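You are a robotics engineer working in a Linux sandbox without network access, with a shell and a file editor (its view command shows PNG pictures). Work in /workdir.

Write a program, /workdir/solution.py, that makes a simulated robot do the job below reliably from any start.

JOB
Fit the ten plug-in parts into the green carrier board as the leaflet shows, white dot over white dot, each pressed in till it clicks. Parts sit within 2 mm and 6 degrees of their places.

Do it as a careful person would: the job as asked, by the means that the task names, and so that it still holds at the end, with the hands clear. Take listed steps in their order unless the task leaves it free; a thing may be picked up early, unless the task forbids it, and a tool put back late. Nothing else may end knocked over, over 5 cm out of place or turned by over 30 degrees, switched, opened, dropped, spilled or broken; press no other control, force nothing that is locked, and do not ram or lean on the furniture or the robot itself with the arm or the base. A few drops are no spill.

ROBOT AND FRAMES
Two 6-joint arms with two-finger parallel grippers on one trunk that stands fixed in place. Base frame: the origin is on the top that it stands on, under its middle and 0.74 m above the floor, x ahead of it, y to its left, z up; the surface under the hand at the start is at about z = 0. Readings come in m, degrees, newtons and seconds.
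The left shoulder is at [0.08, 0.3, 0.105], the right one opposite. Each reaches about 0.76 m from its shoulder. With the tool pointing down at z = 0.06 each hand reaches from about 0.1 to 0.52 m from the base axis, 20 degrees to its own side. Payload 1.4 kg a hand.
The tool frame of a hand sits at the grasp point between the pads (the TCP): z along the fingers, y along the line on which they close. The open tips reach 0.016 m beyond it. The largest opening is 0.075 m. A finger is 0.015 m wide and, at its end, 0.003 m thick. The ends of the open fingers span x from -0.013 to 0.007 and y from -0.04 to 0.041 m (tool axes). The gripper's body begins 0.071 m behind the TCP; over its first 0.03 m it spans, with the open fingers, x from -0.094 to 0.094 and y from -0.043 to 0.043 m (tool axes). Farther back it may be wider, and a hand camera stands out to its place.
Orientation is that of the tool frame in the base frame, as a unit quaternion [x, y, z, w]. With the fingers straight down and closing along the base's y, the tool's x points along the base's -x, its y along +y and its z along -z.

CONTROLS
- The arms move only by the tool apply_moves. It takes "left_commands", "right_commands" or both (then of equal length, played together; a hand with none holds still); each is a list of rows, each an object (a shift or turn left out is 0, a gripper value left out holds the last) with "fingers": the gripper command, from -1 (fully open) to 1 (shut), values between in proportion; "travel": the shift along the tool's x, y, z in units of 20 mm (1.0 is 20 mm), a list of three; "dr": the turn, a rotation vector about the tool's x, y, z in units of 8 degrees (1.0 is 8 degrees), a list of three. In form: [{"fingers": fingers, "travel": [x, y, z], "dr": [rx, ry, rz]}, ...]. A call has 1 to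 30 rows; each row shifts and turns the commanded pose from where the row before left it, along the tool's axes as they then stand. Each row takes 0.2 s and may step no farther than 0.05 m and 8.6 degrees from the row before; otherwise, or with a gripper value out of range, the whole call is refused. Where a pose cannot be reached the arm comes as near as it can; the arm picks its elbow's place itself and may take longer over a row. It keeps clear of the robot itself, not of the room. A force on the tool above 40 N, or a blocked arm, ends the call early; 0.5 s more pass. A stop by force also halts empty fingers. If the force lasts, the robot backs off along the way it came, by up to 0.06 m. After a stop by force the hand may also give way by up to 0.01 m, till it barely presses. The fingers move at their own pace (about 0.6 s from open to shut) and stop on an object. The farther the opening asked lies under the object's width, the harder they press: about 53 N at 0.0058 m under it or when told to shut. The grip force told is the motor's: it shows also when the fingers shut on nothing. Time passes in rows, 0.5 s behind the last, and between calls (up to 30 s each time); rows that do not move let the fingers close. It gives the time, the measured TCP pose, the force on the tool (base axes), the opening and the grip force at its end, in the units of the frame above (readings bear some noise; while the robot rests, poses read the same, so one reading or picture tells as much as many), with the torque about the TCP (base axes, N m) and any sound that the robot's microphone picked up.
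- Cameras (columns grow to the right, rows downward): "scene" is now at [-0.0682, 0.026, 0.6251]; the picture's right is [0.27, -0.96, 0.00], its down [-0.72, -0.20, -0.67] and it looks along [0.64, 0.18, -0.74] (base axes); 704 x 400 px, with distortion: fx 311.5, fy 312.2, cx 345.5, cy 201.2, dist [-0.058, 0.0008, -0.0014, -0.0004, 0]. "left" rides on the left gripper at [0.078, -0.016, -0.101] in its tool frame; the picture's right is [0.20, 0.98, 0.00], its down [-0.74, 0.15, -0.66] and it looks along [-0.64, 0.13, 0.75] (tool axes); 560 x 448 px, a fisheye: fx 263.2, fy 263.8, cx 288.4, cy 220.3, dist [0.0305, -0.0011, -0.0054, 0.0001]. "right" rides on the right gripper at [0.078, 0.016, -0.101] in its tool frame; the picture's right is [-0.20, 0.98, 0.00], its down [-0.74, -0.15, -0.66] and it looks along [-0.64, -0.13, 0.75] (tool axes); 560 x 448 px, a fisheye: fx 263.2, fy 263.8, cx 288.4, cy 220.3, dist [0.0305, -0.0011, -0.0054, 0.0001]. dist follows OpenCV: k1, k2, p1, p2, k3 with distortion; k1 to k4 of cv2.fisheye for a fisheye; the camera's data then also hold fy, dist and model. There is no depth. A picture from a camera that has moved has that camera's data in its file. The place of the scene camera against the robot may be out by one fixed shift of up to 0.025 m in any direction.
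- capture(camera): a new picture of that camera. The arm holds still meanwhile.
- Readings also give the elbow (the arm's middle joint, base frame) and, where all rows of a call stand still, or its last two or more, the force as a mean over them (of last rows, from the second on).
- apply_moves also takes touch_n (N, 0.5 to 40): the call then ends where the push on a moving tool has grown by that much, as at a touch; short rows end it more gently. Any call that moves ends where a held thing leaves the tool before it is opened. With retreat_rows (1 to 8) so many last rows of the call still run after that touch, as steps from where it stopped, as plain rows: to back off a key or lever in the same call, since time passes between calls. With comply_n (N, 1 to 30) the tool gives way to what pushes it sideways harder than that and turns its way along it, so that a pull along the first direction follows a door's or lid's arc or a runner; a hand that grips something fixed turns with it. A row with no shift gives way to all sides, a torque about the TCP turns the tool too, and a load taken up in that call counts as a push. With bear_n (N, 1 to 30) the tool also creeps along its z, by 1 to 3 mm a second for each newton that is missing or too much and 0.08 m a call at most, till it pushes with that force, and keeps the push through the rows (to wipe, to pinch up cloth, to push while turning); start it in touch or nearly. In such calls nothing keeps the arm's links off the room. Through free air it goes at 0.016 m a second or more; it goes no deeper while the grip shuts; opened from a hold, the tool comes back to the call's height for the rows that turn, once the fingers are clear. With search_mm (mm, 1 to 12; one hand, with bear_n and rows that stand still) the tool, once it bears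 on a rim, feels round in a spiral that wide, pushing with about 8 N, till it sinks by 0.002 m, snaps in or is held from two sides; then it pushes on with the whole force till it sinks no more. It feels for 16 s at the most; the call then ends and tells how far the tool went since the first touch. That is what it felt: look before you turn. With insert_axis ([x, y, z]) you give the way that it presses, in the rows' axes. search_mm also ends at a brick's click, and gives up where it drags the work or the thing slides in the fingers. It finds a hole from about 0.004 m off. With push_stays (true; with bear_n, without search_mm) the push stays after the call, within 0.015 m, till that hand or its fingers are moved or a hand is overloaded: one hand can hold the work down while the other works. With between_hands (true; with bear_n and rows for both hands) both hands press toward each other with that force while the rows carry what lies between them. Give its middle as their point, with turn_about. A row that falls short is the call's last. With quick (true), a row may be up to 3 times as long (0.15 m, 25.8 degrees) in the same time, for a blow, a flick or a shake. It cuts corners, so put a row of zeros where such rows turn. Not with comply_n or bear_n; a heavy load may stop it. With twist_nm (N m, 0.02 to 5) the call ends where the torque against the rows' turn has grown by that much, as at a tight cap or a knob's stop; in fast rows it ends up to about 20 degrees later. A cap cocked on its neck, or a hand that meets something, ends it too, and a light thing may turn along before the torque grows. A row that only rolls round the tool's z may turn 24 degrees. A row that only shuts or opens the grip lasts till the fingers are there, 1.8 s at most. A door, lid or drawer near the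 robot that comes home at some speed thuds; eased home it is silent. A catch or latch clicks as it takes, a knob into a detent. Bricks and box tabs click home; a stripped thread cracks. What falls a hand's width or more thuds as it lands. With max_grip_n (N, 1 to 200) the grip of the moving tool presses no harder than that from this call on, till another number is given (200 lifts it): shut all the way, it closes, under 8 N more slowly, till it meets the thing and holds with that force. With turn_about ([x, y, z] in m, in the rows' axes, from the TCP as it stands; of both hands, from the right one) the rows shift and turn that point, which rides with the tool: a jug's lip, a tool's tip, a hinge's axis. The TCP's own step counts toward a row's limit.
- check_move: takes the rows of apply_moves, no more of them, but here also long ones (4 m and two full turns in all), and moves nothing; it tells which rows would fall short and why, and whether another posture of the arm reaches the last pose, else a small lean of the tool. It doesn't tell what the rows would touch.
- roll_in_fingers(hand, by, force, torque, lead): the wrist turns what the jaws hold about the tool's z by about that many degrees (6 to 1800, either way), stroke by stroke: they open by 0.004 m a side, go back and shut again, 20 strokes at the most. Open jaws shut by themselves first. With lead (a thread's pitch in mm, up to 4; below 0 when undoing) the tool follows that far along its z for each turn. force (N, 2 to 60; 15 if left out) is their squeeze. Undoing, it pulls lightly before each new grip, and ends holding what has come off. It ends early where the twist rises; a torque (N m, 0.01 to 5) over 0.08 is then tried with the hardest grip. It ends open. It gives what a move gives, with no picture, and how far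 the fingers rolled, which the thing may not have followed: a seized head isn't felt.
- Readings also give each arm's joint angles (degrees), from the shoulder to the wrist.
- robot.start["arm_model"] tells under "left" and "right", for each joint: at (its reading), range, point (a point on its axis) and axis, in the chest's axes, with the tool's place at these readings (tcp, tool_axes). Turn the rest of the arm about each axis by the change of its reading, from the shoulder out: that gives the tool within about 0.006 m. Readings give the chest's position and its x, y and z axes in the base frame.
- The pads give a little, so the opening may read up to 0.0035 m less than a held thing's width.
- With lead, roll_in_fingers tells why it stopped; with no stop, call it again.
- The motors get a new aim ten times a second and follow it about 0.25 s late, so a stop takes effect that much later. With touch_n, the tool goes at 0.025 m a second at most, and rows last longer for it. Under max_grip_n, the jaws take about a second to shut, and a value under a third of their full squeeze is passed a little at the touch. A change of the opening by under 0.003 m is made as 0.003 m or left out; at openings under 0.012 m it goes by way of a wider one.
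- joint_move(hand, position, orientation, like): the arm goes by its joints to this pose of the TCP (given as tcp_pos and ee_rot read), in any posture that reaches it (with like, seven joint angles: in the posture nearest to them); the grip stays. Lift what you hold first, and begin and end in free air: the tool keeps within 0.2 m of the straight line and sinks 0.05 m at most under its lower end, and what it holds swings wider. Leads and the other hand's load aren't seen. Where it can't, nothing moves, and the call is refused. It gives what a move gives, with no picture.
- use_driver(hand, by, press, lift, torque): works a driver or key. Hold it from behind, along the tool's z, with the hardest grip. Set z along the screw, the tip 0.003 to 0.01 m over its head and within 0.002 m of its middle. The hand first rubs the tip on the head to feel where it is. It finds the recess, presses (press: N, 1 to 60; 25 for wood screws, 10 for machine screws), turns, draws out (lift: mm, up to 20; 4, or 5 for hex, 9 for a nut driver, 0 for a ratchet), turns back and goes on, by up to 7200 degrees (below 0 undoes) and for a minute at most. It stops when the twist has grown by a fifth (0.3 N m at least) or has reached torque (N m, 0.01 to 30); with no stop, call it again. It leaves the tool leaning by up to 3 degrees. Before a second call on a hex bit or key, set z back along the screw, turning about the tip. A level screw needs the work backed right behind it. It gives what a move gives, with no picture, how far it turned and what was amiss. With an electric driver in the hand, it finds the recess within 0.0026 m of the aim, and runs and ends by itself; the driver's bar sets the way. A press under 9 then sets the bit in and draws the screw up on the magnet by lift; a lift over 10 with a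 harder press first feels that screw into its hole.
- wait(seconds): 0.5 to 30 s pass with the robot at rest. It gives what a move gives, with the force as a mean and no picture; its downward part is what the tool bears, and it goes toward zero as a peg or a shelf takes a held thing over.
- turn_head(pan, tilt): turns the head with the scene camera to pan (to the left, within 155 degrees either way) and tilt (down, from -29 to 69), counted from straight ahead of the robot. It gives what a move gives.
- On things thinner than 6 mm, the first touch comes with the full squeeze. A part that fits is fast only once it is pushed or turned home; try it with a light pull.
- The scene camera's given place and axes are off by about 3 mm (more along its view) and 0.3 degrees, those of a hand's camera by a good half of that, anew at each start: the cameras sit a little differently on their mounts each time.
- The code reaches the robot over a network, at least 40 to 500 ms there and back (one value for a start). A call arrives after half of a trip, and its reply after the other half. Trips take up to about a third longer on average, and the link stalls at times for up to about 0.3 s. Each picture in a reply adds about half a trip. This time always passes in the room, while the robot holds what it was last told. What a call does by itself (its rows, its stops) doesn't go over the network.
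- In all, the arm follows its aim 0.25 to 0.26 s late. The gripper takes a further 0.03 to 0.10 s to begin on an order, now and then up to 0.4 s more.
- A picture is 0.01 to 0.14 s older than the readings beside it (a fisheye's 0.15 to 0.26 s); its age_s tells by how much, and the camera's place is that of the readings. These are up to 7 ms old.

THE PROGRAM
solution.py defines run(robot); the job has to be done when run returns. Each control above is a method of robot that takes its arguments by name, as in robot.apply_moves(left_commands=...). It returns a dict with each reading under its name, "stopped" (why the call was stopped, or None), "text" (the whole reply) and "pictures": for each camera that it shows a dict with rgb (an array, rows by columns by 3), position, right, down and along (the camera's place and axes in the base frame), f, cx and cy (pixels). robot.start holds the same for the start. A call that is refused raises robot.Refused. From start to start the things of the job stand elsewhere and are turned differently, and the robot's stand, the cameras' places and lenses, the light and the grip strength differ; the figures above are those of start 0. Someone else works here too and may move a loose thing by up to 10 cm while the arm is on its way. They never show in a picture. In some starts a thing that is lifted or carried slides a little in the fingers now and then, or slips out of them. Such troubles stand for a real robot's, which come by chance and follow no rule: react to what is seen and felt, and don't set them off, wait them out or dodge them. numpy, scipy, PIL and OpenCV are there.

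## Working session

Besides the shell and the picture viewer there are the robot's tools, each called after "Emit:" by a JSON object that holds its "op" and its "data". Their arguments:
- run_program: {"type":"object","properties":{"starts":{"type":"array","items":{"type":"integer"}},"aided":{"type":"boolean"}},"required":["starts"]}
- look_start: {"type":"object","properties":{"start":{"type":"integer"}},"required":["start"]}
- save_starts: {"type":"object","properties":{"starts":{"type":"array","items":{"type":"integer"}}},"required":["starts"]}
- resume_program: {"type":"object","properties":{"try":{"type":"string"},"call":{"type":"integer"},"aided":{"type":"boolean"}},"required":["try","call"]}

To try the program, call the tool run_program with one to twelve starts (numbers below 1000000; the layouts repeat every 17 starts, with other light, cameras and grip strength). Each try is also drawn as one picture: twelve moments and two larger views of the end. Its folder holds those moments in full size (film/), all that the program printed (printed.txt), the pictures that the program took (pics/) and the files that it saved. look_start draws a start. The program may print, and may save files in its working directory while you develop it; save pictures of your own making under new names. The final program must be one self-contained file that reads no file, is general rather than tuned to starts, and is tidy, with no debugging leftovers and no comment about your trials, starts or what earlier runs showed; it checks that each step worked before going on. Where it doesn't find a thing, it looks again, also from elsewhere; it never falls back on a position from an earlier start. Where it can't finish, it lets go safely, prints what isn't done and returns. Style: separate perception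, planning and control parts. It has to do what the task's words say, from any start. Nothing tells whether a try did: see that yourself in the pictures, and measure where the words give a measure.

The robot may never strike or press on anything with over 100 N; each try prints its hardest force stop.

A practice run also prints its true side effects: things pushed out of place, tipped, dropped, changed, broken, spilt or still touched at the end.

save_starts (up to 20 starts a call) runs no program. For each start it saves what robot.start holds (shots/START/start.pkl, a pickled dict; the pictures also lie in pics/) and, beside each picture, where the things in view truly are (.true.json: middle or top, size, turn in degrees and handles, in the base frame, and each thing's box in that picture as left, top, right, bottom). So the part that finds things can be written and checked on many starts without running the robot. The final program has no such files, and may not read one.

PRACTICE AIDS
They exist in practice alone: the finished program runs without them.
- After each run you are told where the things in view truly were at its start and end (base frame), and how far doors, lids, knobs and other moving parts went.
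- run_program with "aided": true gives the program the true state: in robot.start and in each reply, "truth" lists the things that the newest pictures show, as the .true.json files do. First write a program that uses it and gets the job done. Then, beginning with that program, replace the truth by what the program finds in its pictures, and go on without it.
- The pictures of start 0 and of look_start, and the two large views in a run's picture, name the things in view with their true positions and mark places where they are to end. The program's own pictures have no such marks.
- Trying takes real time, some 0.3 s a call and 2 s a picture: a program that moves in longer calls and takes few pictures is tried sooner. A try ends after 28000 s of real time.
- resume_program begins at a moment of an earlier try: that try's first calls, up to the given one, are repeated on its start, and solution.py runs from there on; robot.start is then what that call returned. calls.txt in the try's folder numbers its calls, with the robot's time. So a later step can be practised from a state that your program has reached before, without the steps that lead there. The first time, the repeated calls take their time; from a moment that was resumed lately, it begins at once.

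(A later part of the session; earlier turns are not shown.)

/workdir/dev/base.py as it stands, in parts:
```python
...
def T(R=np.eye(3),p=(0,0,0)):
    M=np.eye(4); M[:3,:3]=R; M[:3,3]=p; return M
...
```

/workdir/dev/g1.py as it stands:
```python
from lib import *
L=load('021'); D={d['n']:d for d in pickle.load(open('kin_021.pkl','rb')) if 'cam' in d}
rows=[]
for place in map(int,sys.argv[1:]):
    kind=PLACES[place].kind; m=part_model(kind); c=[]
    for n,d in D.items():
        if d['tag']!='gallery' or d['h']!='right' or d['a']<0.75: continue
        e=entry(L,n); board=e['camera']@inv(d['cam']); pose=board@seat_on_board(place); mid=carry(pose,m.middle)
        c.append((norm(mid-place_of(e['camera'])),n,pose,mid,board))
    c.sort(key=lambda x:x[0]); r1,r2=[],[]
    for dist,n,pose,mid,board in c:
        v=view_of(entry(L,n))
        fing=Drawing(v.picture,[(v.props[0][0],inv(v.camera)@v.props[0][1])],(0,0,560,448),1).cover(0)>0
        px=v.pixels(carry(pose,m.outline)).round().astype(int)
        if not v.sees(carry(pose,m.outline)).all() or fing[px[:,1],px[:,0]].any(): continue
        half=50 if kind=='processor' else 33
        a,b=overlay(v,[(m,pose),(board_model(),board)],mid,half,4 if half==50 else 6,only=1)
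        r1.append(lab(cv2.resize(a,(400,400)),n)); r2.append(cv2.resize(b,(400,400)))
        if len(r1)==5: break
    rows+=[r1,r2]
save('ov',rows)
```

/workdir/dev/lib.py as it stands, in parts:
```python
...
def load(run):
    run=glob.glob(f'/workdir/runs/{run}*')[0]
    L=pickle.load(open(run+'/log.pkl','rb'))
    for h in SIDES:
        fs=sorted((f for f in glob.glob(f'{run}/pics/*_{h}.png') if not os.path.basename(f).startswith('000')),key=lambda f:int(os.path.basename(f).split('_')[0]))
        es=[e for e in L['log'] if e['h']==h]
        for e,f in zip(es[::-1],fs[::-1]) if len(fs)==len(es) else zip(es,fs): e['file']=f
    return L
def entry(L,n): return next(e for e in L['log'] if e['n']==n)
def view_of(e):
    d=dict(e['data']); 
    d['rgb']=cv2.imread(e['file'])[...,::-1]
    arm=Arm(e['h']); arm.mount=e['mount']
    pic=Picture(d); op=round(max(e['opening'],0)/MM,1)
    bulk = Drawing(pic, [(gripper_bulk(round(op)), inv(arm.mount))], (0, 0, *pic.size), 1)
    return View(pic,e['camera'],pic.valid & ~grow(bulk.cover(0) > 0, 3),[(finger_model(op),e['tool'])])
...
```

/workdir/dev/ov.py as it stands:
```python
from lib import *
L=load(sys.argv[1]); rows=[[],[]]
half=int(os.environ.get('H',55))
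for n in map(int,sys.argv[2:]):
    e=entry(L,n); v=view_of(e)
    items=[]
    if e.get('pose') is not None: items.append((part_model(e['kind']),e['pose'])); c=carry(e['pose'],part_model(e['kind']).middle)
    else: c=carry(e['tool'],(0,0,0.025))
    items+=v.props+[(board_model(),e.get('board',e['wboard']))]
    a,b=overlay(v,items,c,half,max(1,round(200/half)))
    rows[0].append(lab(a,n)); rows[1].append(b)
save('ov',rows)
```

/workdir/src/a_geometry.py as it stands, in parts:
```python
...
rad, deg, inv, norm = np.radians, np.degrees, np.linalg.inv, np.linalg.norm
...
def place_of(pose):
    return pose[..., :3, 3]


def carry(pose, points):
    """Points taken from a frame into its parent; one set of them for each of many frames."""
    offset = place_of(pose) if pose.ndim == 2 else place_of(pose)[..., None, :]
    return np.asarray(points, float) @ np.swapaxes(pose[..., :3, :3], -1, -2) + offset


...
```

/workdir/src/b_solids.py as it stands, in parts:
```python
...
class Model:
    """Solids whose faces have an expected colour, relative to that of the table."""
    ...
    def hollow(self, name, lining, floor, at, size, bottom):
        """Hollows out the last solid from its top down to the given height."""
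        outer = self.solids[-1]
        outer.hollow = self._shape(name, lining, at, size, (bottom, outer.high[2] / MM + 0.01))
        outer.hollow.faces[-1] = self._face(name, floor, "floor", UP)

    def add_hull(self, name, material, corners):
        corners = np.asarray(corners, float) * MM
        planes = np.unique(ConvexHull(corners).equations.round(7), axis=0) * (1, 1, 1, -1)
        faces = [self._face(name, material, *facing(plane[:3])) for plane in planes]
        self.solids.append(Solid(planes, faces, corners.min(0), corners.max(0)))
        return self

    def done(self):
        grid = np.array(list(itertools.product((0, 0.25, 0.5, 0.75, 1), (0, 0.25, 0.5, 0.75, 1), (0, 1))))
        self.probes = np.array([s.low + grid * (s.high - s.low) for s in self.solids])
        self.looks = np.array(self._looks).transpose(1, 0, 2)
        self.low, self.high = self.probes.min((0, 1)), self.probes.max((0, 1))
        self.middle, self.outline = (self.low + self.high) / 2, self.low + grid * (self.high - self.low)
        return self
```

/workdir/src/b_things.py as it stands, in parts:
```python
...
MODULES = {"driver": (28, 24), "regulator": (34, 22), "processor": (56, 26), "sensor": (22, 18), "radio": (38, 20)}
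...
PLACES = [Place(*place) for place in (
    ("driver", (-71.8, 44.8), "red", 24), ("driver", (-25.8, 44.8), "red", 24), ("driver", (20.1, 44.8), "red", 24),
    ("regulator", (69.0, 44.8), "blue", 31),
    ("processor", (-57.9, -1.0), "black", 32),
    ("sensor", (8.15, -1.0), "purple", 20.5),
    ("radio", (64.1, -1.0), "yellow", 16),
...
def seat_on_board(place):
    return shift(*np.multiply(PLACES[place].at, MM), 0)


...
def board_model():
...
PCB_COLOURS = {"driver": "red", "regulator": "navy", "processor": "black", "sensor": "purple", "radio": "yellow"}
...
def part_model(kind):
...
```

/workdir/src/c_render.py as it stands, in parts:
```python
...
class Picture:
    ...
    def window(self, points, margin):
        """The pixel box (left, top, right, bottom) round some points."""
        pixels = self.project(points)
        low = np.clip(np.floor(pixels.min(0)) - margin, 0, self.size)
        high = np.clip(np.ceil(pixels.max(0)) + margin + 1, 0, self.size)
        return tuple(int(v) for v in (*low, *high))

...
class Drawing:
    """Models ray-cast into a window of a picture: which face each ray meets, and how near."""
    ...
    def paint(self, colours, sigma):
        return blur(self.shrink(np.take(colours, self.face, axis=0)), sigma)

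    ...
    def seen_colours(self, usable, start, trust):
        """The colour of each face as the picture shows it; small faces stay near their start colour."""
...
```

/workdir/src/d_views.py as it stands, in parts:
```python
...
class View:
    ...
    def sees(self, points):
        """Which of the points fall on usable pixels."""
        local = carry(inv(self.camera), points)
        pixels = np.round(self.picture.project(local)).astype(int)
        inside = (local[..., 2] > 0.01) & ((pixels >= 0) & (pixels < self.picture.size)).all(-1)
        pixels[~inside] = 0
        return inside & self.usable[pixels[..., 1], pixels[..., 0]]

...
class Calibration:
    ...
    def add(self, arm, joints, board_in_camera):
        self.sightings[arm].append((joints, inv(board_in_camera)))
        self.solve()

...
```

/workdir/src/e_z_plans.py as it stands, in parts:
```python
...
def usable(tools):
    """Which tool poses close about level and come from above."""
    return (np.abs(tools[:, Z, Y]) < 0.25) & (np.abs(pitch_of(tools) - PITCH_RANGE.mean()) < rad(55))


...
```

```bash
cd /workdir/dev && cat partfit.py | head -80; cat k1.py; python g1.py 4 6 5
```

```text
from vis import *
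from boardfit import gripmask
GAIN=np.float32((0.6,0.5,0.37))
def module(kind,P):
    L,W=MODULES[kind]; m=Model(); z=P['hh']; top=z+P['pt']; col={'driver':'red','regulator':'navy','processor':'black','sensor':'purple','radio':'yellow'}[kind]
    m.add('long','black',(-P['hx'],0),(P['hw'],P['l1']),(0,z)); m.add('short','black',(P['hx'],P['o2']),(P['hw'],P['l2']),(0,z))
    m.add('pcb',col,(0,0),(P['L'],P['W']),(z,top)); m.add('dot','white',(P['dx'],P['dy']),P['dr'],(top,top+0.15))
    blk=lambda n,mat,z0=top: m.add(n,mat,(P[n+'x'],P[n+'y']),(P[n+'a'],P[n+'b']),(z0,top+P[n+'h']))
    cyl=lambda n,mat: m.add(n,mat,(P[n+'x'],P[n+'y']),P[n+'r'],(top,top+P[n+'h']))
    if kind=='driver':
        blk('A','metal')
        for i in range(5): m.add('fin','metal',(P['Ax']+(i-2)*(P['Aa']-P['ft'])/4,P['Ay']),(P['ft'],P['Ab']),(top+P['Ah'],top+P['fh']))
    if kind=='regulator': blk('A','black'); cyl('B','metal'); cyl('C','metal')
    if kind=='processor': blk('A','metal'); blk('B','metal'); blk('C','black')
    if kind=='sensor':
        blk('A','white'); t=top+P['Ah']
        m.add('arrow','dark',(P['Ax'],P['Ay']-1.8),(2.,6),(t,t+0.1)); m.add_hull('arrow','dark',[(P['Ax']+x,P['Ay']+y,zz) for x,y in ((-3.3,0.5),(3.3,0.5),(0,5.5)) for zz in (t,t+0.1)])
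    if kind=='radio': blk('A','metal'); cyl('B','copper')
    return m.done()
def plug(kind,P):
    m=Model()
    if kind=='buzzer':
        m.add('body','black',(0,0),P['r'],(0,P['H'])); m.add('hole','metal',(0,0),P['r2'],(P['H'],P['H']+0.1))
    else:
        a,b=('black','orange') if kind=='relay' else ('teal','teal')
        m.add('plug',a,(0,0),(P['a'],P['b']),(0,P['hh'])); m.add('body',b,(0,0),(P['L'],P['W']),(P['hh'],P['H']))
    return m.done()
def p0(kind):
    if kind=='relay': return dict(a=19.6,b=13.6,hh=7,L=24,W=18,H=25)
    if kind=='fuse': return dict(a=19.6,b=8.6,hh=7,L=22,W=10,H=20)
    if kind=='buzzer': return dict(r=9,H=17,r2=1.8)
    L,W=MODULES[kind]
    P=dict(L=L,W=W,hh=7.,pt=1.6,hx=L/2-2.5,hw=4.7,l1=W-0.4,l2=W-6.4,o2=3,dx=L/2-3,dy=-W/2+3,dr=2.5)
    P.update({'driver':dict(Ax=0,Ay=1.5,Aa=15,Ab=15,Ah=3,ft=1.3,fh=12),
     'regulator':dict(Ax=-5,Ay=1.5,Aa=11,Ab=11,Ah=7,Bx=6,By=4.5,Br=3.7,Bh=11,Cx=6,Cy=-4.5,Cr=3.7,Ch=11),
     'processor':dict(Ax=-2,Ay=1,Aa=24,Ab=19,Ah=3,Bx=18,By=-8,Ba=8,Bb=8,Bh=5,Cx=17,Cy=5,Ca=7,Cb=7,Ch=1.2),
     'sensor':dict(Ax=0,Ay=0.5,Aa=10,Ab=14,Ah=9),
     'radio':dict(Ax=-4,Ay=0,Aa=15,Ab=15,Ah=3,Bx=10,By=2,Br=3,Bh=11)}[kind])
    return P
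def build(kind,P): return (module if kind in MODULES else plug)(kind,P)
NAMES={'motor driver module':'driver','regulator module':'regulator','processor module':'processor','motion sensor module':'sensor','radio module':'radio','power relay':'relay','fuse cartridge':'fuse','round buzzer':'buzzer'}
def rest(kind,yaw,x,y):
    if kind in('relay','fuse'):
        H,W=(25,18) if kind=='relay' else (20,10)
        return frame(rot_z(yaw)@rot_x(np.pi/2),(x,y,W/2000))@shift(0,0,-H/2000)
    return frame(rot_z(yaw),(x,y,0))
def refit(pic,model,pose,usable,sigmas,gain,prior=None):
    p0=pose; Hp=np.diag([1e4]*3+[1e1]*3) if prior is None else prior
    for sg in sigmas:
        win=pic.window(carry(pose,model.outline),12)
        if min(win[2]-win[0],win[3]-win[1])<20: return pose,0
        d=Drawing(pic,[(model,pose)],win,2); us=usable[d.pixels]
        col=d.expected*np.float32(gain)
        if sg<2: col=d.seen_colours(us,col,3)
        m=Match(d,0,pose,col,us,sg)
        if m.count<20: return pose,0
        for it in range(10):
            H,g=m.normal_equations(pose); s=np.linalg.solve(H+Hp,g-Hp@twist_between(p0,pose)); pose=nudge(pose,s)
            if norm(s[:3])<2e-5: break
    return pose,m.agreement(pose)
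def find(pic,us,kind,model,xy,yaws,reach=45):
    best=[]; Ci=inv(pic.given)
    for yaw in yaws:
        pose=Ci@rest(kind,yaw,*xy); win=pic.window(carry(pose,model.outline),5)
        if min(win[2]-win[0],win[3]-win[1])<20: continue
        d=Drawing(pic,[(model,pose)],win,1); big=pic.window(carry(pose,model.outline),reach)
        I=pic.rgb[big[1]:big[3],big[0]:big[2]]; gain=np.median(I[us[big[1]:big[3],big[0]:big[2]]],0)
        S=d.paint(d.expected*gain,1.2); sc=cv2.matchTemplate(I,S,cv2.TM_CCOEFF_NORMED); _,v,_,loc=cv2.minMaxLoc(sc)
        du=np.array(loc)+big[:2]-np.array(win[:2]); c=carry(pose,(model.low+model.high)/2); cw=carry(pic.given,c)
        ray=pic.given[:3,:3]@pic.rays(pic.project(c)+du); o=pic.given[:3,3]; p=o+ray*(cw[2]-o[2])/ray[2]
        best.append((v,Ci@shift(*(p-cw))@pic.given@pose,gain))
    best.sort(key=lambda b:-b[0]); out=[]
    for v,pose,gain in best[:3]:
        out.append(refit(pic,model,pose,us,[3,2,1.2,0.7],gain,np.diag([1/0.01**2]*3+[1/0.06**2]*3)))
    return max(out,key=lambda o:o[1]) if out else (None,0)
if __name__=='__main__':
    data={}
    for run,st in (('005_start6',6),('006_start4',4)):
        L=pics(run); G={h:gripmask(h,L) for h in SIDE}; th=json.load(open(f'/workdir/shots/{st}/pics/000_scene.true.json'))['things']
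        for n,x in enumerate(L):
from lib import *
run=sys.argv[1]; L=load(run); out=[]
mv={m['n']:m for m in L['moves']}
seen=[]
for e in L['log']:
    if e['h']=='plan' or 'file' not in e: continue
    if e['tag']=='socket':
        if e['n']>700 : continue
        out.append(dict(n=e['n'],h=e['h'],q=e['joints'],cam=inv(e['board'])@e['camera'],tag='socket',a=0.8,mount=e['mount'])); continue
    if 700<e['n']<2500: continue
    v=view_of(e)
    if e['tag']=='look':
        out.append(dict(n=e['n'],h=e['h'],q=e['joints'],part=inv(e['camera'])@e['pose'],kind=e['kind'],truth=e['truth'],tag='look',a=e['score'],mount=e['mount'],est=e['pose']))
    vis=v.sees(carry(e['wboard'],[(x,y,0) for x in (-.09,0,.09) for y in (-.06,0,.06)])).sum()
    if vis<4: continue
    riders=[(part_model(PLACES[p].kind),seat_on_board(p)) for p in e['seated']]
    f=fit_board(v,e['wboard'],0.03 if e['n']<40 else 0.015,riders=riders)
    if f.pose is None: print(e['n'],'none',vis); continue
    out.append(dict(n=e['n'],h=e['h'],q=e['joints'],cam=inv(f.pose)@e['camera'],tag=e['tag'],a=f.agreement,info=f.information,mount=e['mount']))
    print(e['n'],e['h'],e['tag'],vis,round(f.agreement,2),(twist_between(e['wboard'],f.pose)*SC).round(1),flush=True)
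pickle.dump(out,open(f'kin_{run}.pkl','wb'))
```

View /workdir/tmp/ov.png

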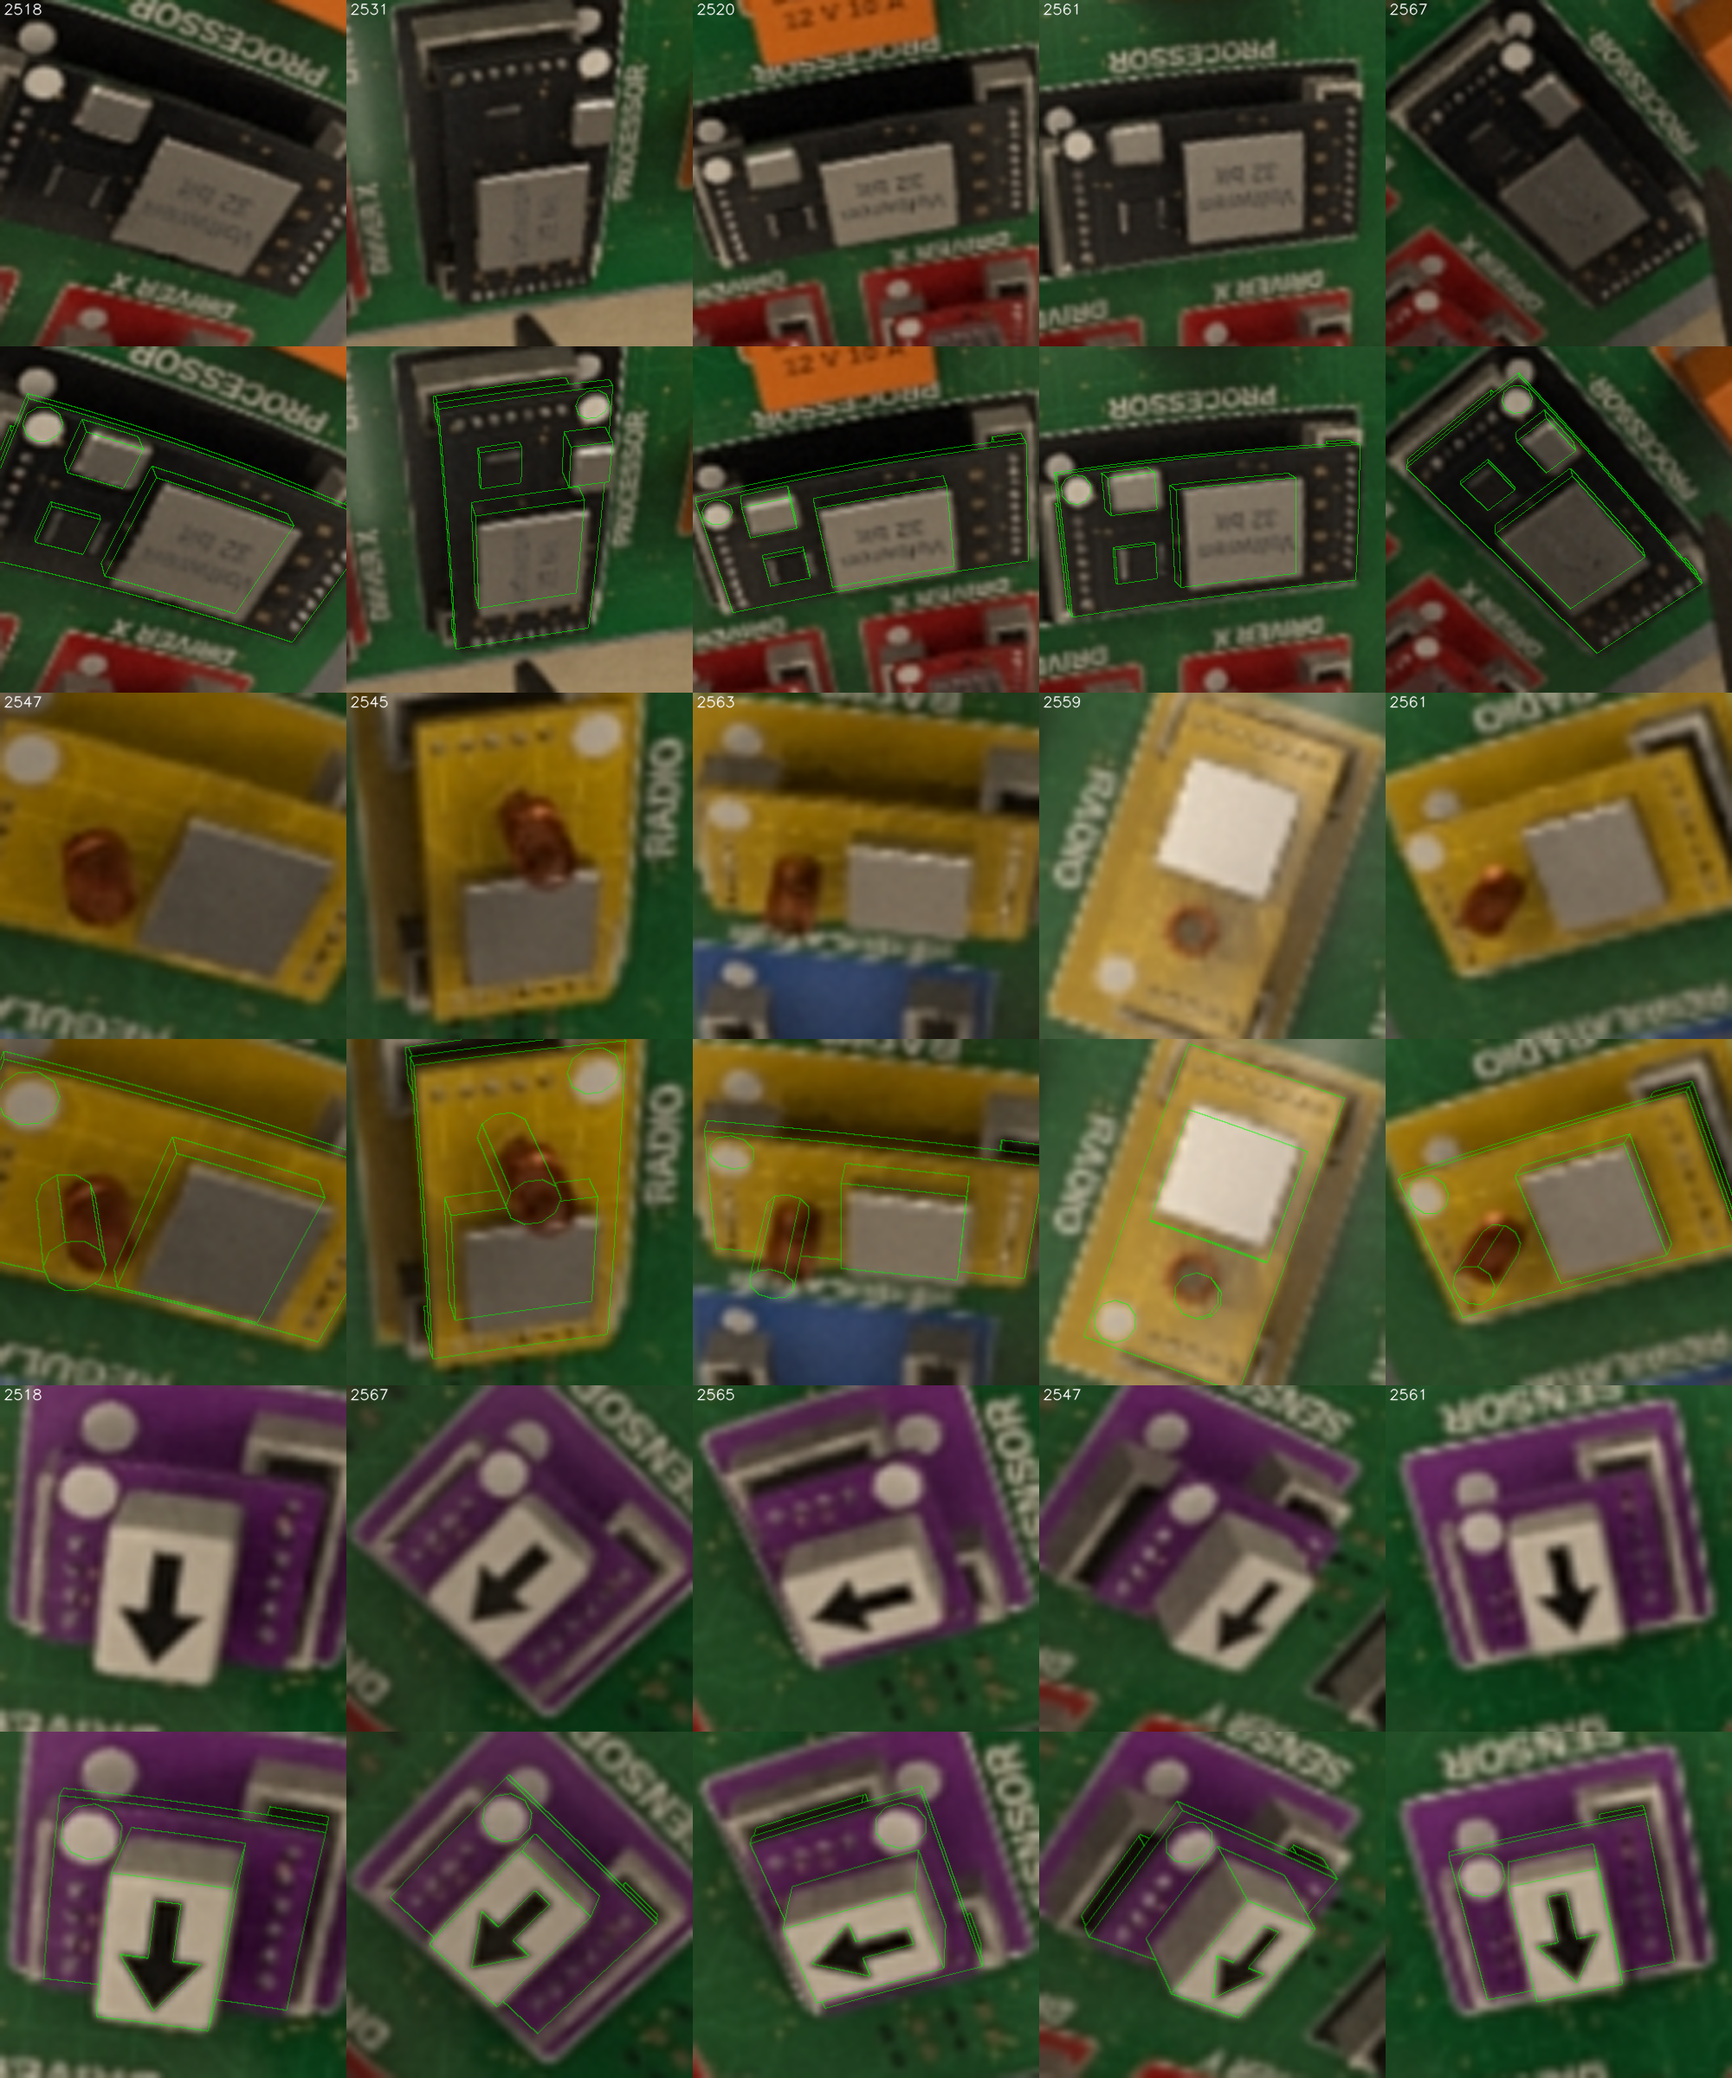

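```bash
cd /workdir/dev && cat > m1.py <<'EOF'
# photometric fit of part dimensions on gallery views (board pose known)
from lib import *
def module(kind,P):
    L,W=MODULES[kind]; m=Model(); top=P['top']; z=top-1.6; col=PCB_COLOURS[kind]
    m.add('long','black',(2.5-L/2,0),(5,W-0.4),(0,z)); m.add('short','black',(L/2-2.5,3),(5,W-6.4),(0,z))
    m.add('pcb',col,(P['px'],P['py']),(P['L'],P['W']),(z,top)); m.add('dot','white',(P['dx'],P['dy']),P['dr'],(top,top+P['dh']))
    def blk(n,mat,side=None):
        at,size,h=(P[n+'x'],P[n+'y']),(P[n+'a'],P[n+'b']),top+P[n+'h']
        m.add(n,mat,at,size,(top,h))
    cyl=lambda n,mat: m.add(n,mat,(P[n+'x'],P[n+'y']),P[n+'r'],(top,top+P[n+'h']))
    if kind=='driver':
        blk('A','metal')
        for i in range(5): m.add('fin','metal',(P['Ax']+(i-2)*(P['Aa']-P['ft'])/4,P['Ay']),(P['ft'],P['Ab']),(top+P['Ah'],top+P['fh']))
    if kind=='regulator': blk('A','black'); cyl('B','metal'); cyl('C','metal')
    if kind=='processor': blk('A','metal'); blk('B','metal'); blk('C','black')
    if kind=='sensor':
        blk('A','white'); t=top+P['Ah']
        m.add('arrow','dark',(P['rx'],P['ry']-1.8),(P['rw'],6),(t,t+0.1)); m.add_hull('arrow','dark',[(P['rx']+x,P['ry']+y,zz) for x,y in ((-P['rh'],0.5),(P['rh'],0.5),(0,5.5)) for zz in (t,t+0.1)])
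    if kind=='radio':
        blk('A','metal'); cyl('B','copper'); m.hollow('B','copper',col,(P['Bx'],P['By']),P['Bi'],top+0.1)
    return m.done()
def plug(kind,P):
    m=Model()
    if kind=='buzzer':
        m.add('body','black',(P['px'],P['py']),P['r'],(0,P['H'])); m.add('hole','metal',(P['px'],P['py']),P['r2'],(P['H'],P['H']+0.1))
    else:
        a,b=('black','orange') if kind=='relay' else ('teal','teal')
        m.add('plug',a,(P['px'],P['py']),(19.7,13.8 if kind=='relay' else 8.6),(0,P['hh'])); m.add('body',b,(P['px'],P['py']),(P['L'],P['W']),(P['hh'],P['H']))
    return m.done()
def p0(kind):
    if kind=='relay': return dict(px=0,py=0,hh=7,L=24,W=18,H=25)
    if kind=='fuse': return dict(px=0,py=0,hh=7,L=22,W=10,H=20)
    if kind=='buzzer': return dict(px=0,py=0,r=9,H=17,r2=1.5)
    L,W=MODULES[kind]
    P=dict(px=0,py=0,L=L,W=W,top=9.6,dx=L/2-3,dy=-W/2+3,dr=2.5,dh=0.3)
    P.update({'driver':dict(Ax=0,Ay=0,Aa=15,Ab=15,Ah=1.6,ft=1.5,fh=11),
     'regulator':dict(Ax=-4.7,Ay=.5,Aa=11,Ab=11,Ah=7,Bx=6,By=4.5,Br=3.7,Bh=10,Cx=6,Cy=-4.5,Cr=3.7,Ch=10),
     'processor':dict(Ax=-2.4,Ay=0,Aa=22,Ab=18,Ah=3,Bx=16.4,By=-9,Ba=8,Bb=6.5,Bh=3.7,Cx=16,Cy=4.4,Ca=7,Cb=7,Ch=1.2),
     'sensor':dict(Ax=0,Ay=0,Aa=9.5,Ab=13.6,Ah=8,rx=0,ry=0,rw=2,rh=3.3),
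     'radio':dict(Ax=-4.5,Ay=0,Aa=14,Ab=14,Ah=3,Bx=8.5,By=1.5,Br=2.8,Bi=1.5,Bh=10)}[kind])
    return P
def build(kind,P): return (module if kind in MODULES else plug)(kind,P)
def solve(kind,views,P,fixed=(),iters=4):
    keys=[k for k in P if k not in fixed]
    for it in range(iters):
        H=np.eye(len(keys))*30; g=np.zeros(len(keys)); tot=0
        step=0.25
        models=[[build(kind,{**P,k:P[k]+s*step}) for s in (1,-1)] for k in keys]; m0=build(kind,P)
        for v,pose,others in views:
            back=inv(v.camera); win=v.picture.window(carry(back@pose,m0.outline),6)
            mk=lambda m: Drawing(v.picture,[(m,back@pose)]+[(o,back@p) for o,p in others+v.props],win,3)
            d=mk(m0); us=v.usable[d.pixels]; col=d.seen_colours(us,d.expected*v.light,1)
            img=v.picture.rgb[d.pixels]; r=(img-d.paint(col,0.9))/v.light[1]
            w=(us/(1+(r**2).sum(-1)/0.12**2))[...,None]
            J=np.array([((mk(a).paint(col,0.9)-mk(b).paint(col,0.9))/(2*step)/v.light[1]).ravel() for a,b in models]).T
            W=np.broadcast_to(w,r.shape).ravel()/0.1**2/12
            H+=J.T@(J*W[:,None]); g+=J.T@(W*r.ravel()); tot+=np.log(1+(r**2).sum(-1)/0.12**2)[us].mean()
        s=np.linalg.solve(H,g)*1.2
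        for k,x in zip(keys,s): P[k]=P[k]+x
        print(kind,it,round(tot/len(views),4),{k:round(float(P[k]),2) for k in P},flush=True)
    print('   sd',{k:round(float(x),2) for k,x in zip(keys,np.sqrt(np.diag(inv(H))))})
    return P
if __name__=='__main__':
    L=load('021'); D={d['n']:d for d in pickle.load(open('kin_021.pkl','rb')) if 'cam' in d}
    for place in map(int,sys.argv[1:]):
        kind=PLACES[place].kind; m=part_model(kind); c=[]
        for n,d in D.items():
            if d['tag']!='gallery' or d['a']<0.75: continue
            e=entry(L,n); board=e['camera']@inv(d['cam']); pose=board@seat_on_board(place); mid=carry(pose,m.middle)
            c.append((norm(mid-place_of(e['camera'])),n,pose,board))
        c.sort(key=lambda x:x[0]); views=[]
        for dist,n,pose,board in c:
            e=entry(L,n); v=view_of(e)
            if not v.sees(carry(pose,m.outline)).all(): continue
            views.append((v,pose,[(board_model(),board)]+[(part_model(PLACES[p].kind),board@seat_on_board(p)) for p in e['seated'] if p!=place]))
            if len(views)==16: break
        P=solve(kind,views,p0(kind)); pickle.dump(P,open(f'P2_{place}.pkl','wb'))
EOF
(python m1.py 4 5 0 7 > m1a.log 2>&1 &) ; time python m1.py 6 1 9 > m1b.log 2>&1; sleep 20; cat m1a.log m1b.log
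```

```text
processor 0 0.7754 {'px': 0.03, 'py': 0.02, 'L': 56.08, 'W': 25.99, 'top': 9.75, 'dx': 24.98, 'dy': -9.92, 'dr': 2.49, 'dh': 0.3, 'Ax': -2.68, 'Ay': 0.02, 'Aa': 22.21, 'Ab': 18.14, 'Ah': 3.22, 'Bx': 16.11, 'By': -9.28, 'Ba': 8.18, 'Bb': 6.11, 'Bh': 3.29, 'Cx': 16.0, 'Cy': 4.27, 'Ca': 7.13, 'Cb': 7.11, 'Ch': 1.45}
processor 1 0.735 {'px': 0.07, 'py': 0.03, 'L': 56.13, 'W': 25.98, 'top': 9.86, 'dx': 24.97, 'dy': -9.9, 'dr': 2.48, 'dh': 0.3, 'Ax': -2.83, 'Ay': 0.0, 'Aa': 22.25, 'Ab': 18.22, 'Ah': 3.47, 'Bx': 15.92, 'By': -9.41, 'Ba': 8.25, 'Bb': 6.01, 'Bh': 3.09, 'Cx': 15.92, 'Cy': 4.13, 'Ca': 7.22, 'Cb': 7.16, 'Ch': 1.67}
Traceback (most recent call last):
  File "/workdir/dev/m1.py", line 77, in <module>
    P=solve(kind,views,p0(kind)); pickle.dump(P,open(f'P2_{place}.pkl','wb'))
  File "/workdir/dev/m1.py", line 55, in solve
    J=np.array([((mk(a).paint(col,0.9)-mk(b).paint(col,0.9))/(2*step)/v.light[1]).ravel() for a,b in models]).T
                  ~~~~~~~~~~~^^^^^^^^^
  File "/workdir/src/c_render.py", line 170, in paint
    return blur(self.shrink(np.take(colours, self.face, axis=0)), sigma)
                            ~~~~~~~^^^^^^^^^^^^^^^^^^^^^^^^^^^^
IndexError: index 475 is out of bounds for axis 0 with size 475
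radio 0 0.8322 {'px': -0.02, 'py': -0.09, 'L': 38.03, 'W': 20.2, 'top': 9.79, 'dx': 15.97, 'dy': -6.98, 'dr': 2.53, 'dh': 0.3, 'Ax': -4.77, 'Ay': 0.02, 'Aa': 13.91, 'Ab': 13.99, 'Ah': 3.14, 'Bx': 8.34, 'By': 1.31, 'Br': 2.82, 'Bi': 1.45, 'Bh': 9.84}
radio 1 0.8132 {'px': -0.03, 'py': -0.15, 'L': 38.06, 'W': 20.32, 'top': 9.92, 'dx': 15.95, 'dy': -6.99, 'dr': 2.54, 'dh': 0.3, 'Ax': -4.91, 'Ay': 0.02, 'Aa': 13.85, 'Ab': 13.97, 'Ah': 3.21, 'Bx': 8.18, 'By': 1.13, 'Br': 2.83, 'Bi': 1.43, 'Bh': 9.71}
radio 2 0.8055 {'px': -0.03, 'py': -0.19, 'L': 38.1, 'W': 20.4, 'top': 10.01, 'dx': 15.94, 'dy': -7.0, 'dr': 2.55, 'dh': 0.3, 'Ax': -4.98, 'Ay': 0.03, 'Aa': 13.82, 'Ab': 13.94, 'Ah': 3.22, 'Bx': 8.03, 'By': 0.95, 'Br': 2.83, 'Bi': 1.45, 'Bh': 9.53}
radio 3 0.8029 {'px': -0.02, 'py': -0.22, 'L': 38.13, 'W': 20.44, 'top': 10.08, 'dx': 15.93, 'dy': -7.01, 'dr': 2.56, 'dh': 0.3, 'Ax': -5.01, 'Ay': 0.03, 'Aa': 13.8, 'Ab': 13.91, 'Ah': 3.22, 'Bx': 7.92, 'By': 0.8, 'Br': 2.83, 'Bi': 1.48, 'Bh': 9.31}
   sd {'px': 0.02, 'py': 0.02, 'L': 0.04, 'W': 0.04, 'top': 0.03, 'dx': 0.04, 'dy': 0.04, 'dr': 0.02, 'dh': 0.0, 'Ax': 0.03, 'Ay': 0.03, 'Aa': 0.05, 'Ab': 0.05, 'Ah': 0.06, 'Bx': 0.05, 'By': 0.05, 'Br': 0.03, 'Bi': 0.08, 'Bh': 0.11}
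driver 0 0.7531 {'px': -0.03, 'py': 0.03, 'L': 28.02, 'W': 24.15, 'top': 9.68, 'dx': 10.96, 'dy': -8.89, 'dr': 2.49, 'dh': 0.3, 'Ax': -0.09, 'Ay': 0.13, 'Aa': 15.31, 'Ab': 14.99, 'Ah': 1.75, 'ft': 1.47, 'fh': 11.01}
Traceback (most recent call last):
  File "/workdir/dev/m1.py", line 77, in <module>
    P=solve(kind,views,p0(kind)); pickle.dump(P,open(f'P2_{place}.pkl','wb'))
  File "/workdir/dev/m1.py", line 55, in solve
    J=np.array([((mk(a).paint(col,0.9)-mk(b).paint(col,0.9))/(2*step)/v.light[1]).ravel() for a,b in models]).T
                  ~~~~~~~~~~~^^^^^^^^^
  File "/workdir/src/c_render.py", line 170, in paint
    return blur(self.shrink(np.take(colours, self.face, axis=0)), sigma)
                            ~~~~~~~^^^^^^^^^^^^^^^^^^^^^^^^^^^^
IndexError: index 475 is out of bounds for axis 0 with size 475
real	0m20.208s
user	0m19.819s
sys	0m0.307s
```

```bash
cd /workdir/dev && sed -i "s/dr=2.5,dh=0.3)/dr=2.5)/; s/top+P\['dh'\]/top+0.1/; s/iters=4/iters=10/; s/\*1.2$/*1.6/" m1.py && (python m1.py 4 5 0 7 > m1a.log 2>&1 &) ; time python m1.py 6 1 2 9 > m1b.log 2>&1; sleep 45; grep -h " 9 \| 7 " m1a.log m1b.log
```

```text
processor 7 0.6949 {'px': 0.26, 'py': -0.02, 'L': 56.14, 'W': 25.96, 'top': 10.24, 'dx': 24.99, 'dy': -9.9, 'dr': 2.47, 'Ax': -2.9, 'Ay': -0.14, 'Aa': 22.14, 'Ab': 18.14, 'Ah': 3.76, 'Bx': 15.64, 'By': -9.63, 'Ba': 7.94, 'Bb': 6.04, 'Bh': 2.87, 'Cx': 14.98, 'Cy': 3.26, 'Ca': 7.68, 'Cb': 6.83, 'Ch': 2.66}
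processor 9 0.6946 {'px': 0.27, 'py': -0.02, 'L': 56.16, 'W': 25.96, 'top': 10.25, 'dx': 25.0, 'dy': -9.9, 'dr': 2.46, 'Ax': -2.9, 'Ay': -0.14, 'Aa': 22.12, 'Ab': 18.14, 'Ah': 3.77, 'Bx': 15.63, 'By': -9.64, 'Ba': 7.9, 'Bb': 6.01, 'Bh': 2.91, 'Cx': 14.93, 'Cy': 3.16, 'Ca': 7.9, 'Cb': 6.8, 'Ch': 2.77}
sensor 7 0.6943 {'px': -0.12, 'py': -0.15, 'L': 22.42, 'W': 18.16, 'top': 10.23, 'dx': 8.06, 'dy': -6.01, 'dr': 2.45, 'Ax': 0.08, 'Ay': -0.07, 'Aa': 9.79, 'Ab': 13.7, 'Ah': 7.66, 'rx': -0.06, 'ry': -0.19, 'rw': 2.09, 'rh': 3.32}
sensor 9 0.6943 {'px': -0.13, 'py': -0.15, 'L': 22.42, 'W': 18.15, 'top': 10.23, 'dx': 8.06, 'dy': -6.01, 'dr': 2.44, 'Ax': 0.08, 'Ay': -0.07, 'Aa': 9.79, 'Ab': 13.7, 'Ah': 7.66, 'rx': -0.06, 'ry': -0.19, 'rw': 2.09, 'rh': 3.32}
driver 7 0.6341 {'px': 0.01, 'py': -0.05, 'L': 28.34, 'W': 24.38, 'top': 10.07, 'dx': 10.98, 'dy': -8.92, 'dr': 2.41, 'Ax': -0.03, 'Ay': 0.16, 'Aa': 15.26, 'Ab': 14.77, 'Ah': 2.16, 'ft': 1.42, 'fh': 10.86}
driver 9 0.634 {'px': 0.02, 'py': -0.05, 'L': 28.38, 'W': 24.38, 'top': 10.08, 'dx': 10.98, 'dy': -8.92, 'dr': 2.41, 'Ax': -0.03, 'Ay': 0.16, 'Aa': 15.26, 'Ab': 14.78, 'Ah': 2.18, 'ft': 1.42, 'fh': 10.85}
relay 7 0.744 {'px': 0.14, 'py': -0.1, 'hh': 6.25, 'L': 24.13, 'W': 18.03, 'H': 24.85}
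relay 9 0.7445 {'px': 0.14, 'py': -0.1, 'hh': 6.19, 'L': 24.12, 'W': 18.04, 'H': 24.84}
radio 7 0.795 {'px': -0.01, 'py': -0.31, 'L': 38.22, 'W': 20.51, 'top': 10.27, 'dx': 15.94, 'dy': -7.0, 'dr': 2.59, 'Ax': -5.06, 'Ay': 0.06, 'Aa': 13.76, 'Ab': 13.79, 'Ah': 3.13, 'Bx': 7.73, 'By': 0.36, 'Br': 2.89, 'Bi': 1.69, 'Bh': 7.94}
radio 9 0.798 {'px': -0.01, 'py': -0.32, 'L': 38.22, 'W': 20.52, 'top': 10.28, 'dx': 15.94, 'dy': -7.01, 'dr': 2.59, 'Ax': -5.06, 'Ay': 0.06, 'Aa': 13.76, 'Ab': 13.78, 'Ah': 3.12, 'Bx': 7.72, 'By': 0.34, 'Br': 2.91, 'Bi': 1.71, 'Bh': 7.73}
driver 7 0.7226 {'px': -0.01, 'py': -0.04, 'L': 28.07, 'W': 24.41, 'top': 9.97, 'dx': 10.93, 'dy': -8.82, 'dr': 2.42, 'Ax': -0.13, 'Ay': 0.29, 'Aa': 15.4, 'Ab': 15.02, 'Ah': 2.15, 'ft': 1.41, 'fh': 10.67}
driver 9 0.7226 {'px': -0.01, 'py': -0.04, 'L': 28.08, 'W': 24.42, 'top': 9.98, 'dx': 10.93, 'dy': -8.82, 'dr': 2.41, 'Ax': -0.13, 'Ay': 0.29, 'Aa': 15.4, 'Ab': 15.02, 'Ah': 2.17, 'ft': 1.41, 'fh': 10.66}
driver 7 0.7332 {'px': 0.12, 'py': 0.12, 'L': 28.11, 'W': 24.39, 'top': 9.96, 'dx': 11.04, 'dy': -8.81, 'dr': 2.46, 'Ax': -0.01, 'Ay': 0.36, 'Aa': 15.41, 'Ab': 14.95, 'Ah': 2.13, 'ft': 1.44, 'fh': 10.77}
driver 9 0.7331 {'px': 0.12, 'py': 0.12, 'L': 28.1, 'W': 24.39, 'top': 9.97, 'dx': 11.04, 'dy': -8.81, 'dr': 2.46, 'Ax': -0.01, 'Ay': 0.36, 'Aa': 15.4, 'Ab': 14.94, 'Ah': 2.15, 'ft': 1.43, 'fh': 10.77}
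buzzer 7 0.7203 {'px': -0.02, 'py': 0.18, 'r': 8.96, 'H': 16.92, 'r2': 1.44}
buzzer 9 0.7211 {'px': -0.02, 'py': 0.18, 'r': 8.96, 'H': 16.93, 'r2': 1.44}
real	1m52.851s
user	1m51.413s
sys	0m0.533s
```

```bash
cd /workdir/dev && H=42 python ov.py 021 472 480 485 491 497 514 520 526 && cp ../tmp/ov.png ../tmp/ov1.png && H=42 python ov.py 021 439 445 455 461 464 395 412 427
```

```text
(no output)
```

View /workdir/tmp/ov1.png

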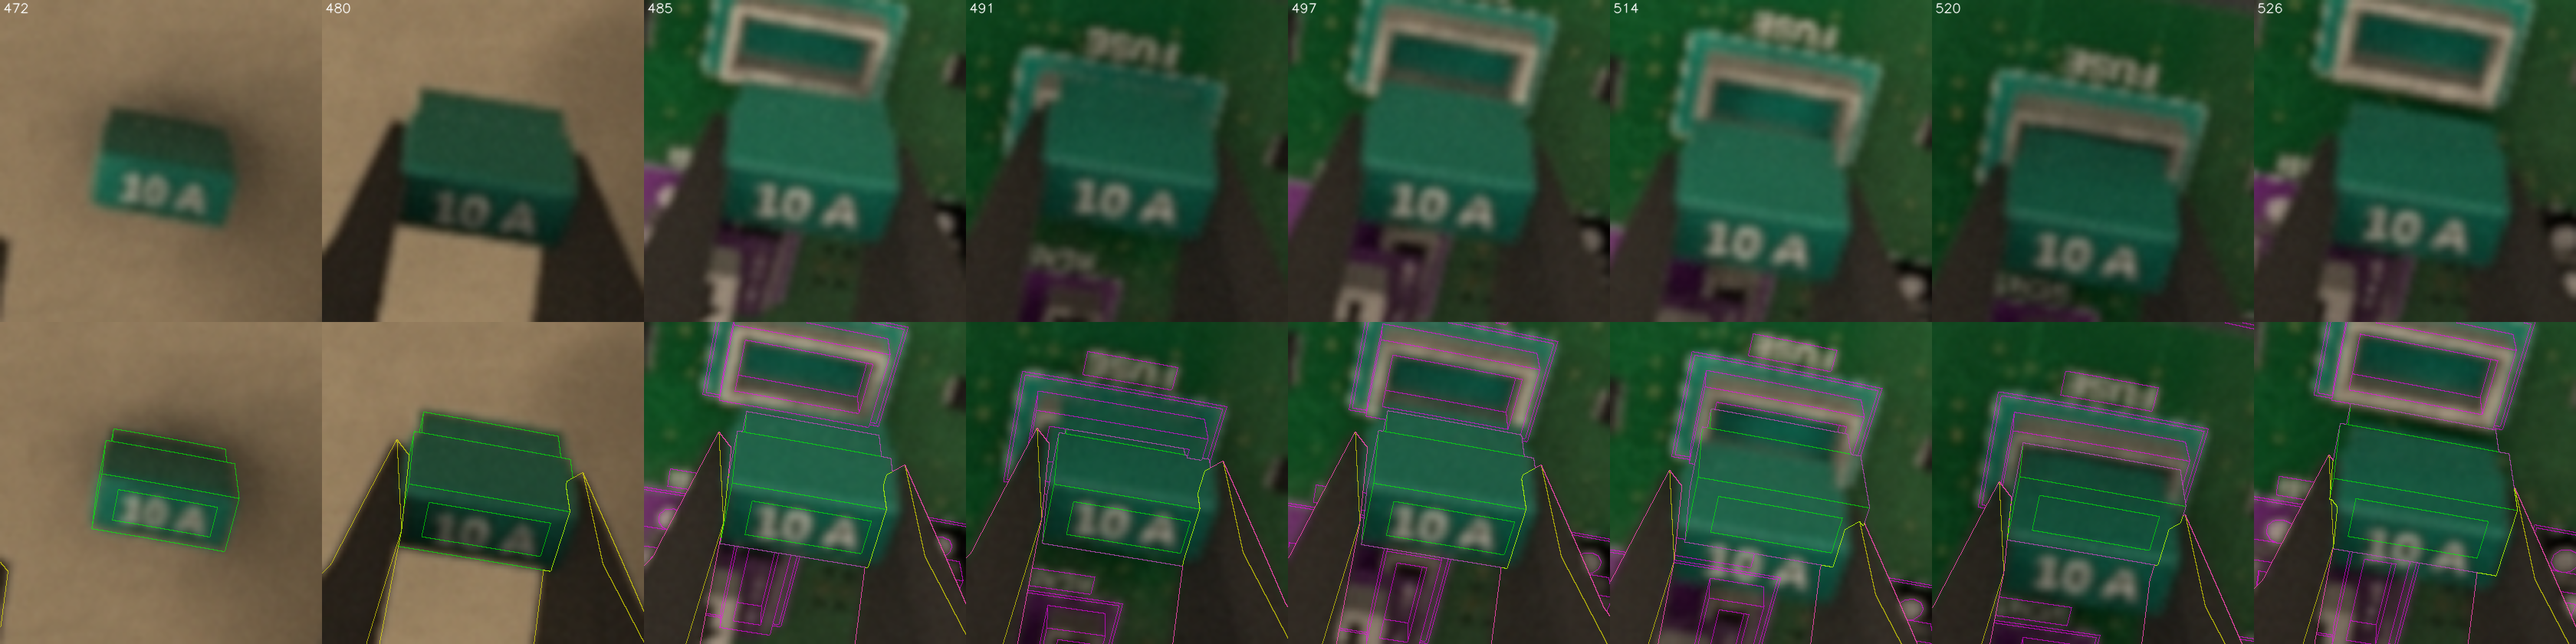

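View /workdir/tmp/ov.png

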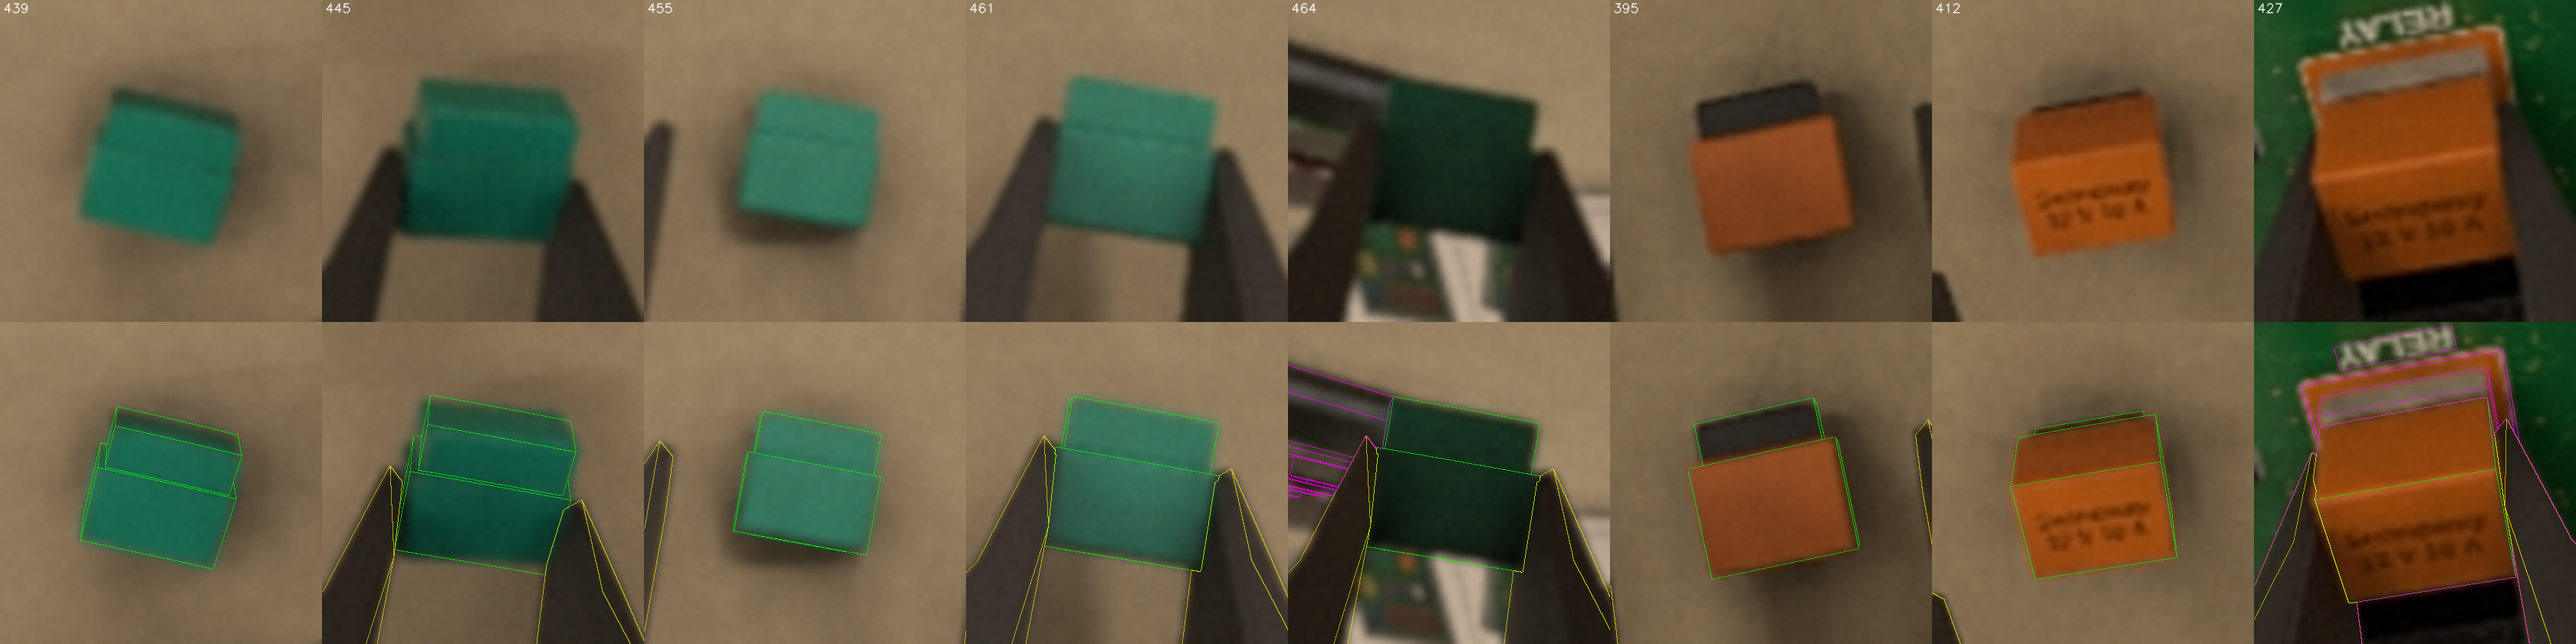

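```bash
cd /workdir/dev && cat t30.py; python t30.py 021 183 252 258
```

```text
from lib import *
L=load(sys.argv[1]); rows=[]
for n in map(int,sys.argv[2:]):
    e=entry(L,n); v=view_of(e)
    hid=outline_mask(v,ROBOT_BLOCKS,ROBOT_RODS)
    img=u8(v.picture.rgb**0.7).copy()
    ed=grow(hid,1)&~hid; img[ed]=(255,0,255)
    wa=in_work_area(v.ground(0.01)); img[grow(wa,1)&~wa]=(0,255,255)
    rows.append(lab(img,n))
save('ov',[rows[:3],rows[3:]] if len(rows)>3 else [rows])
```

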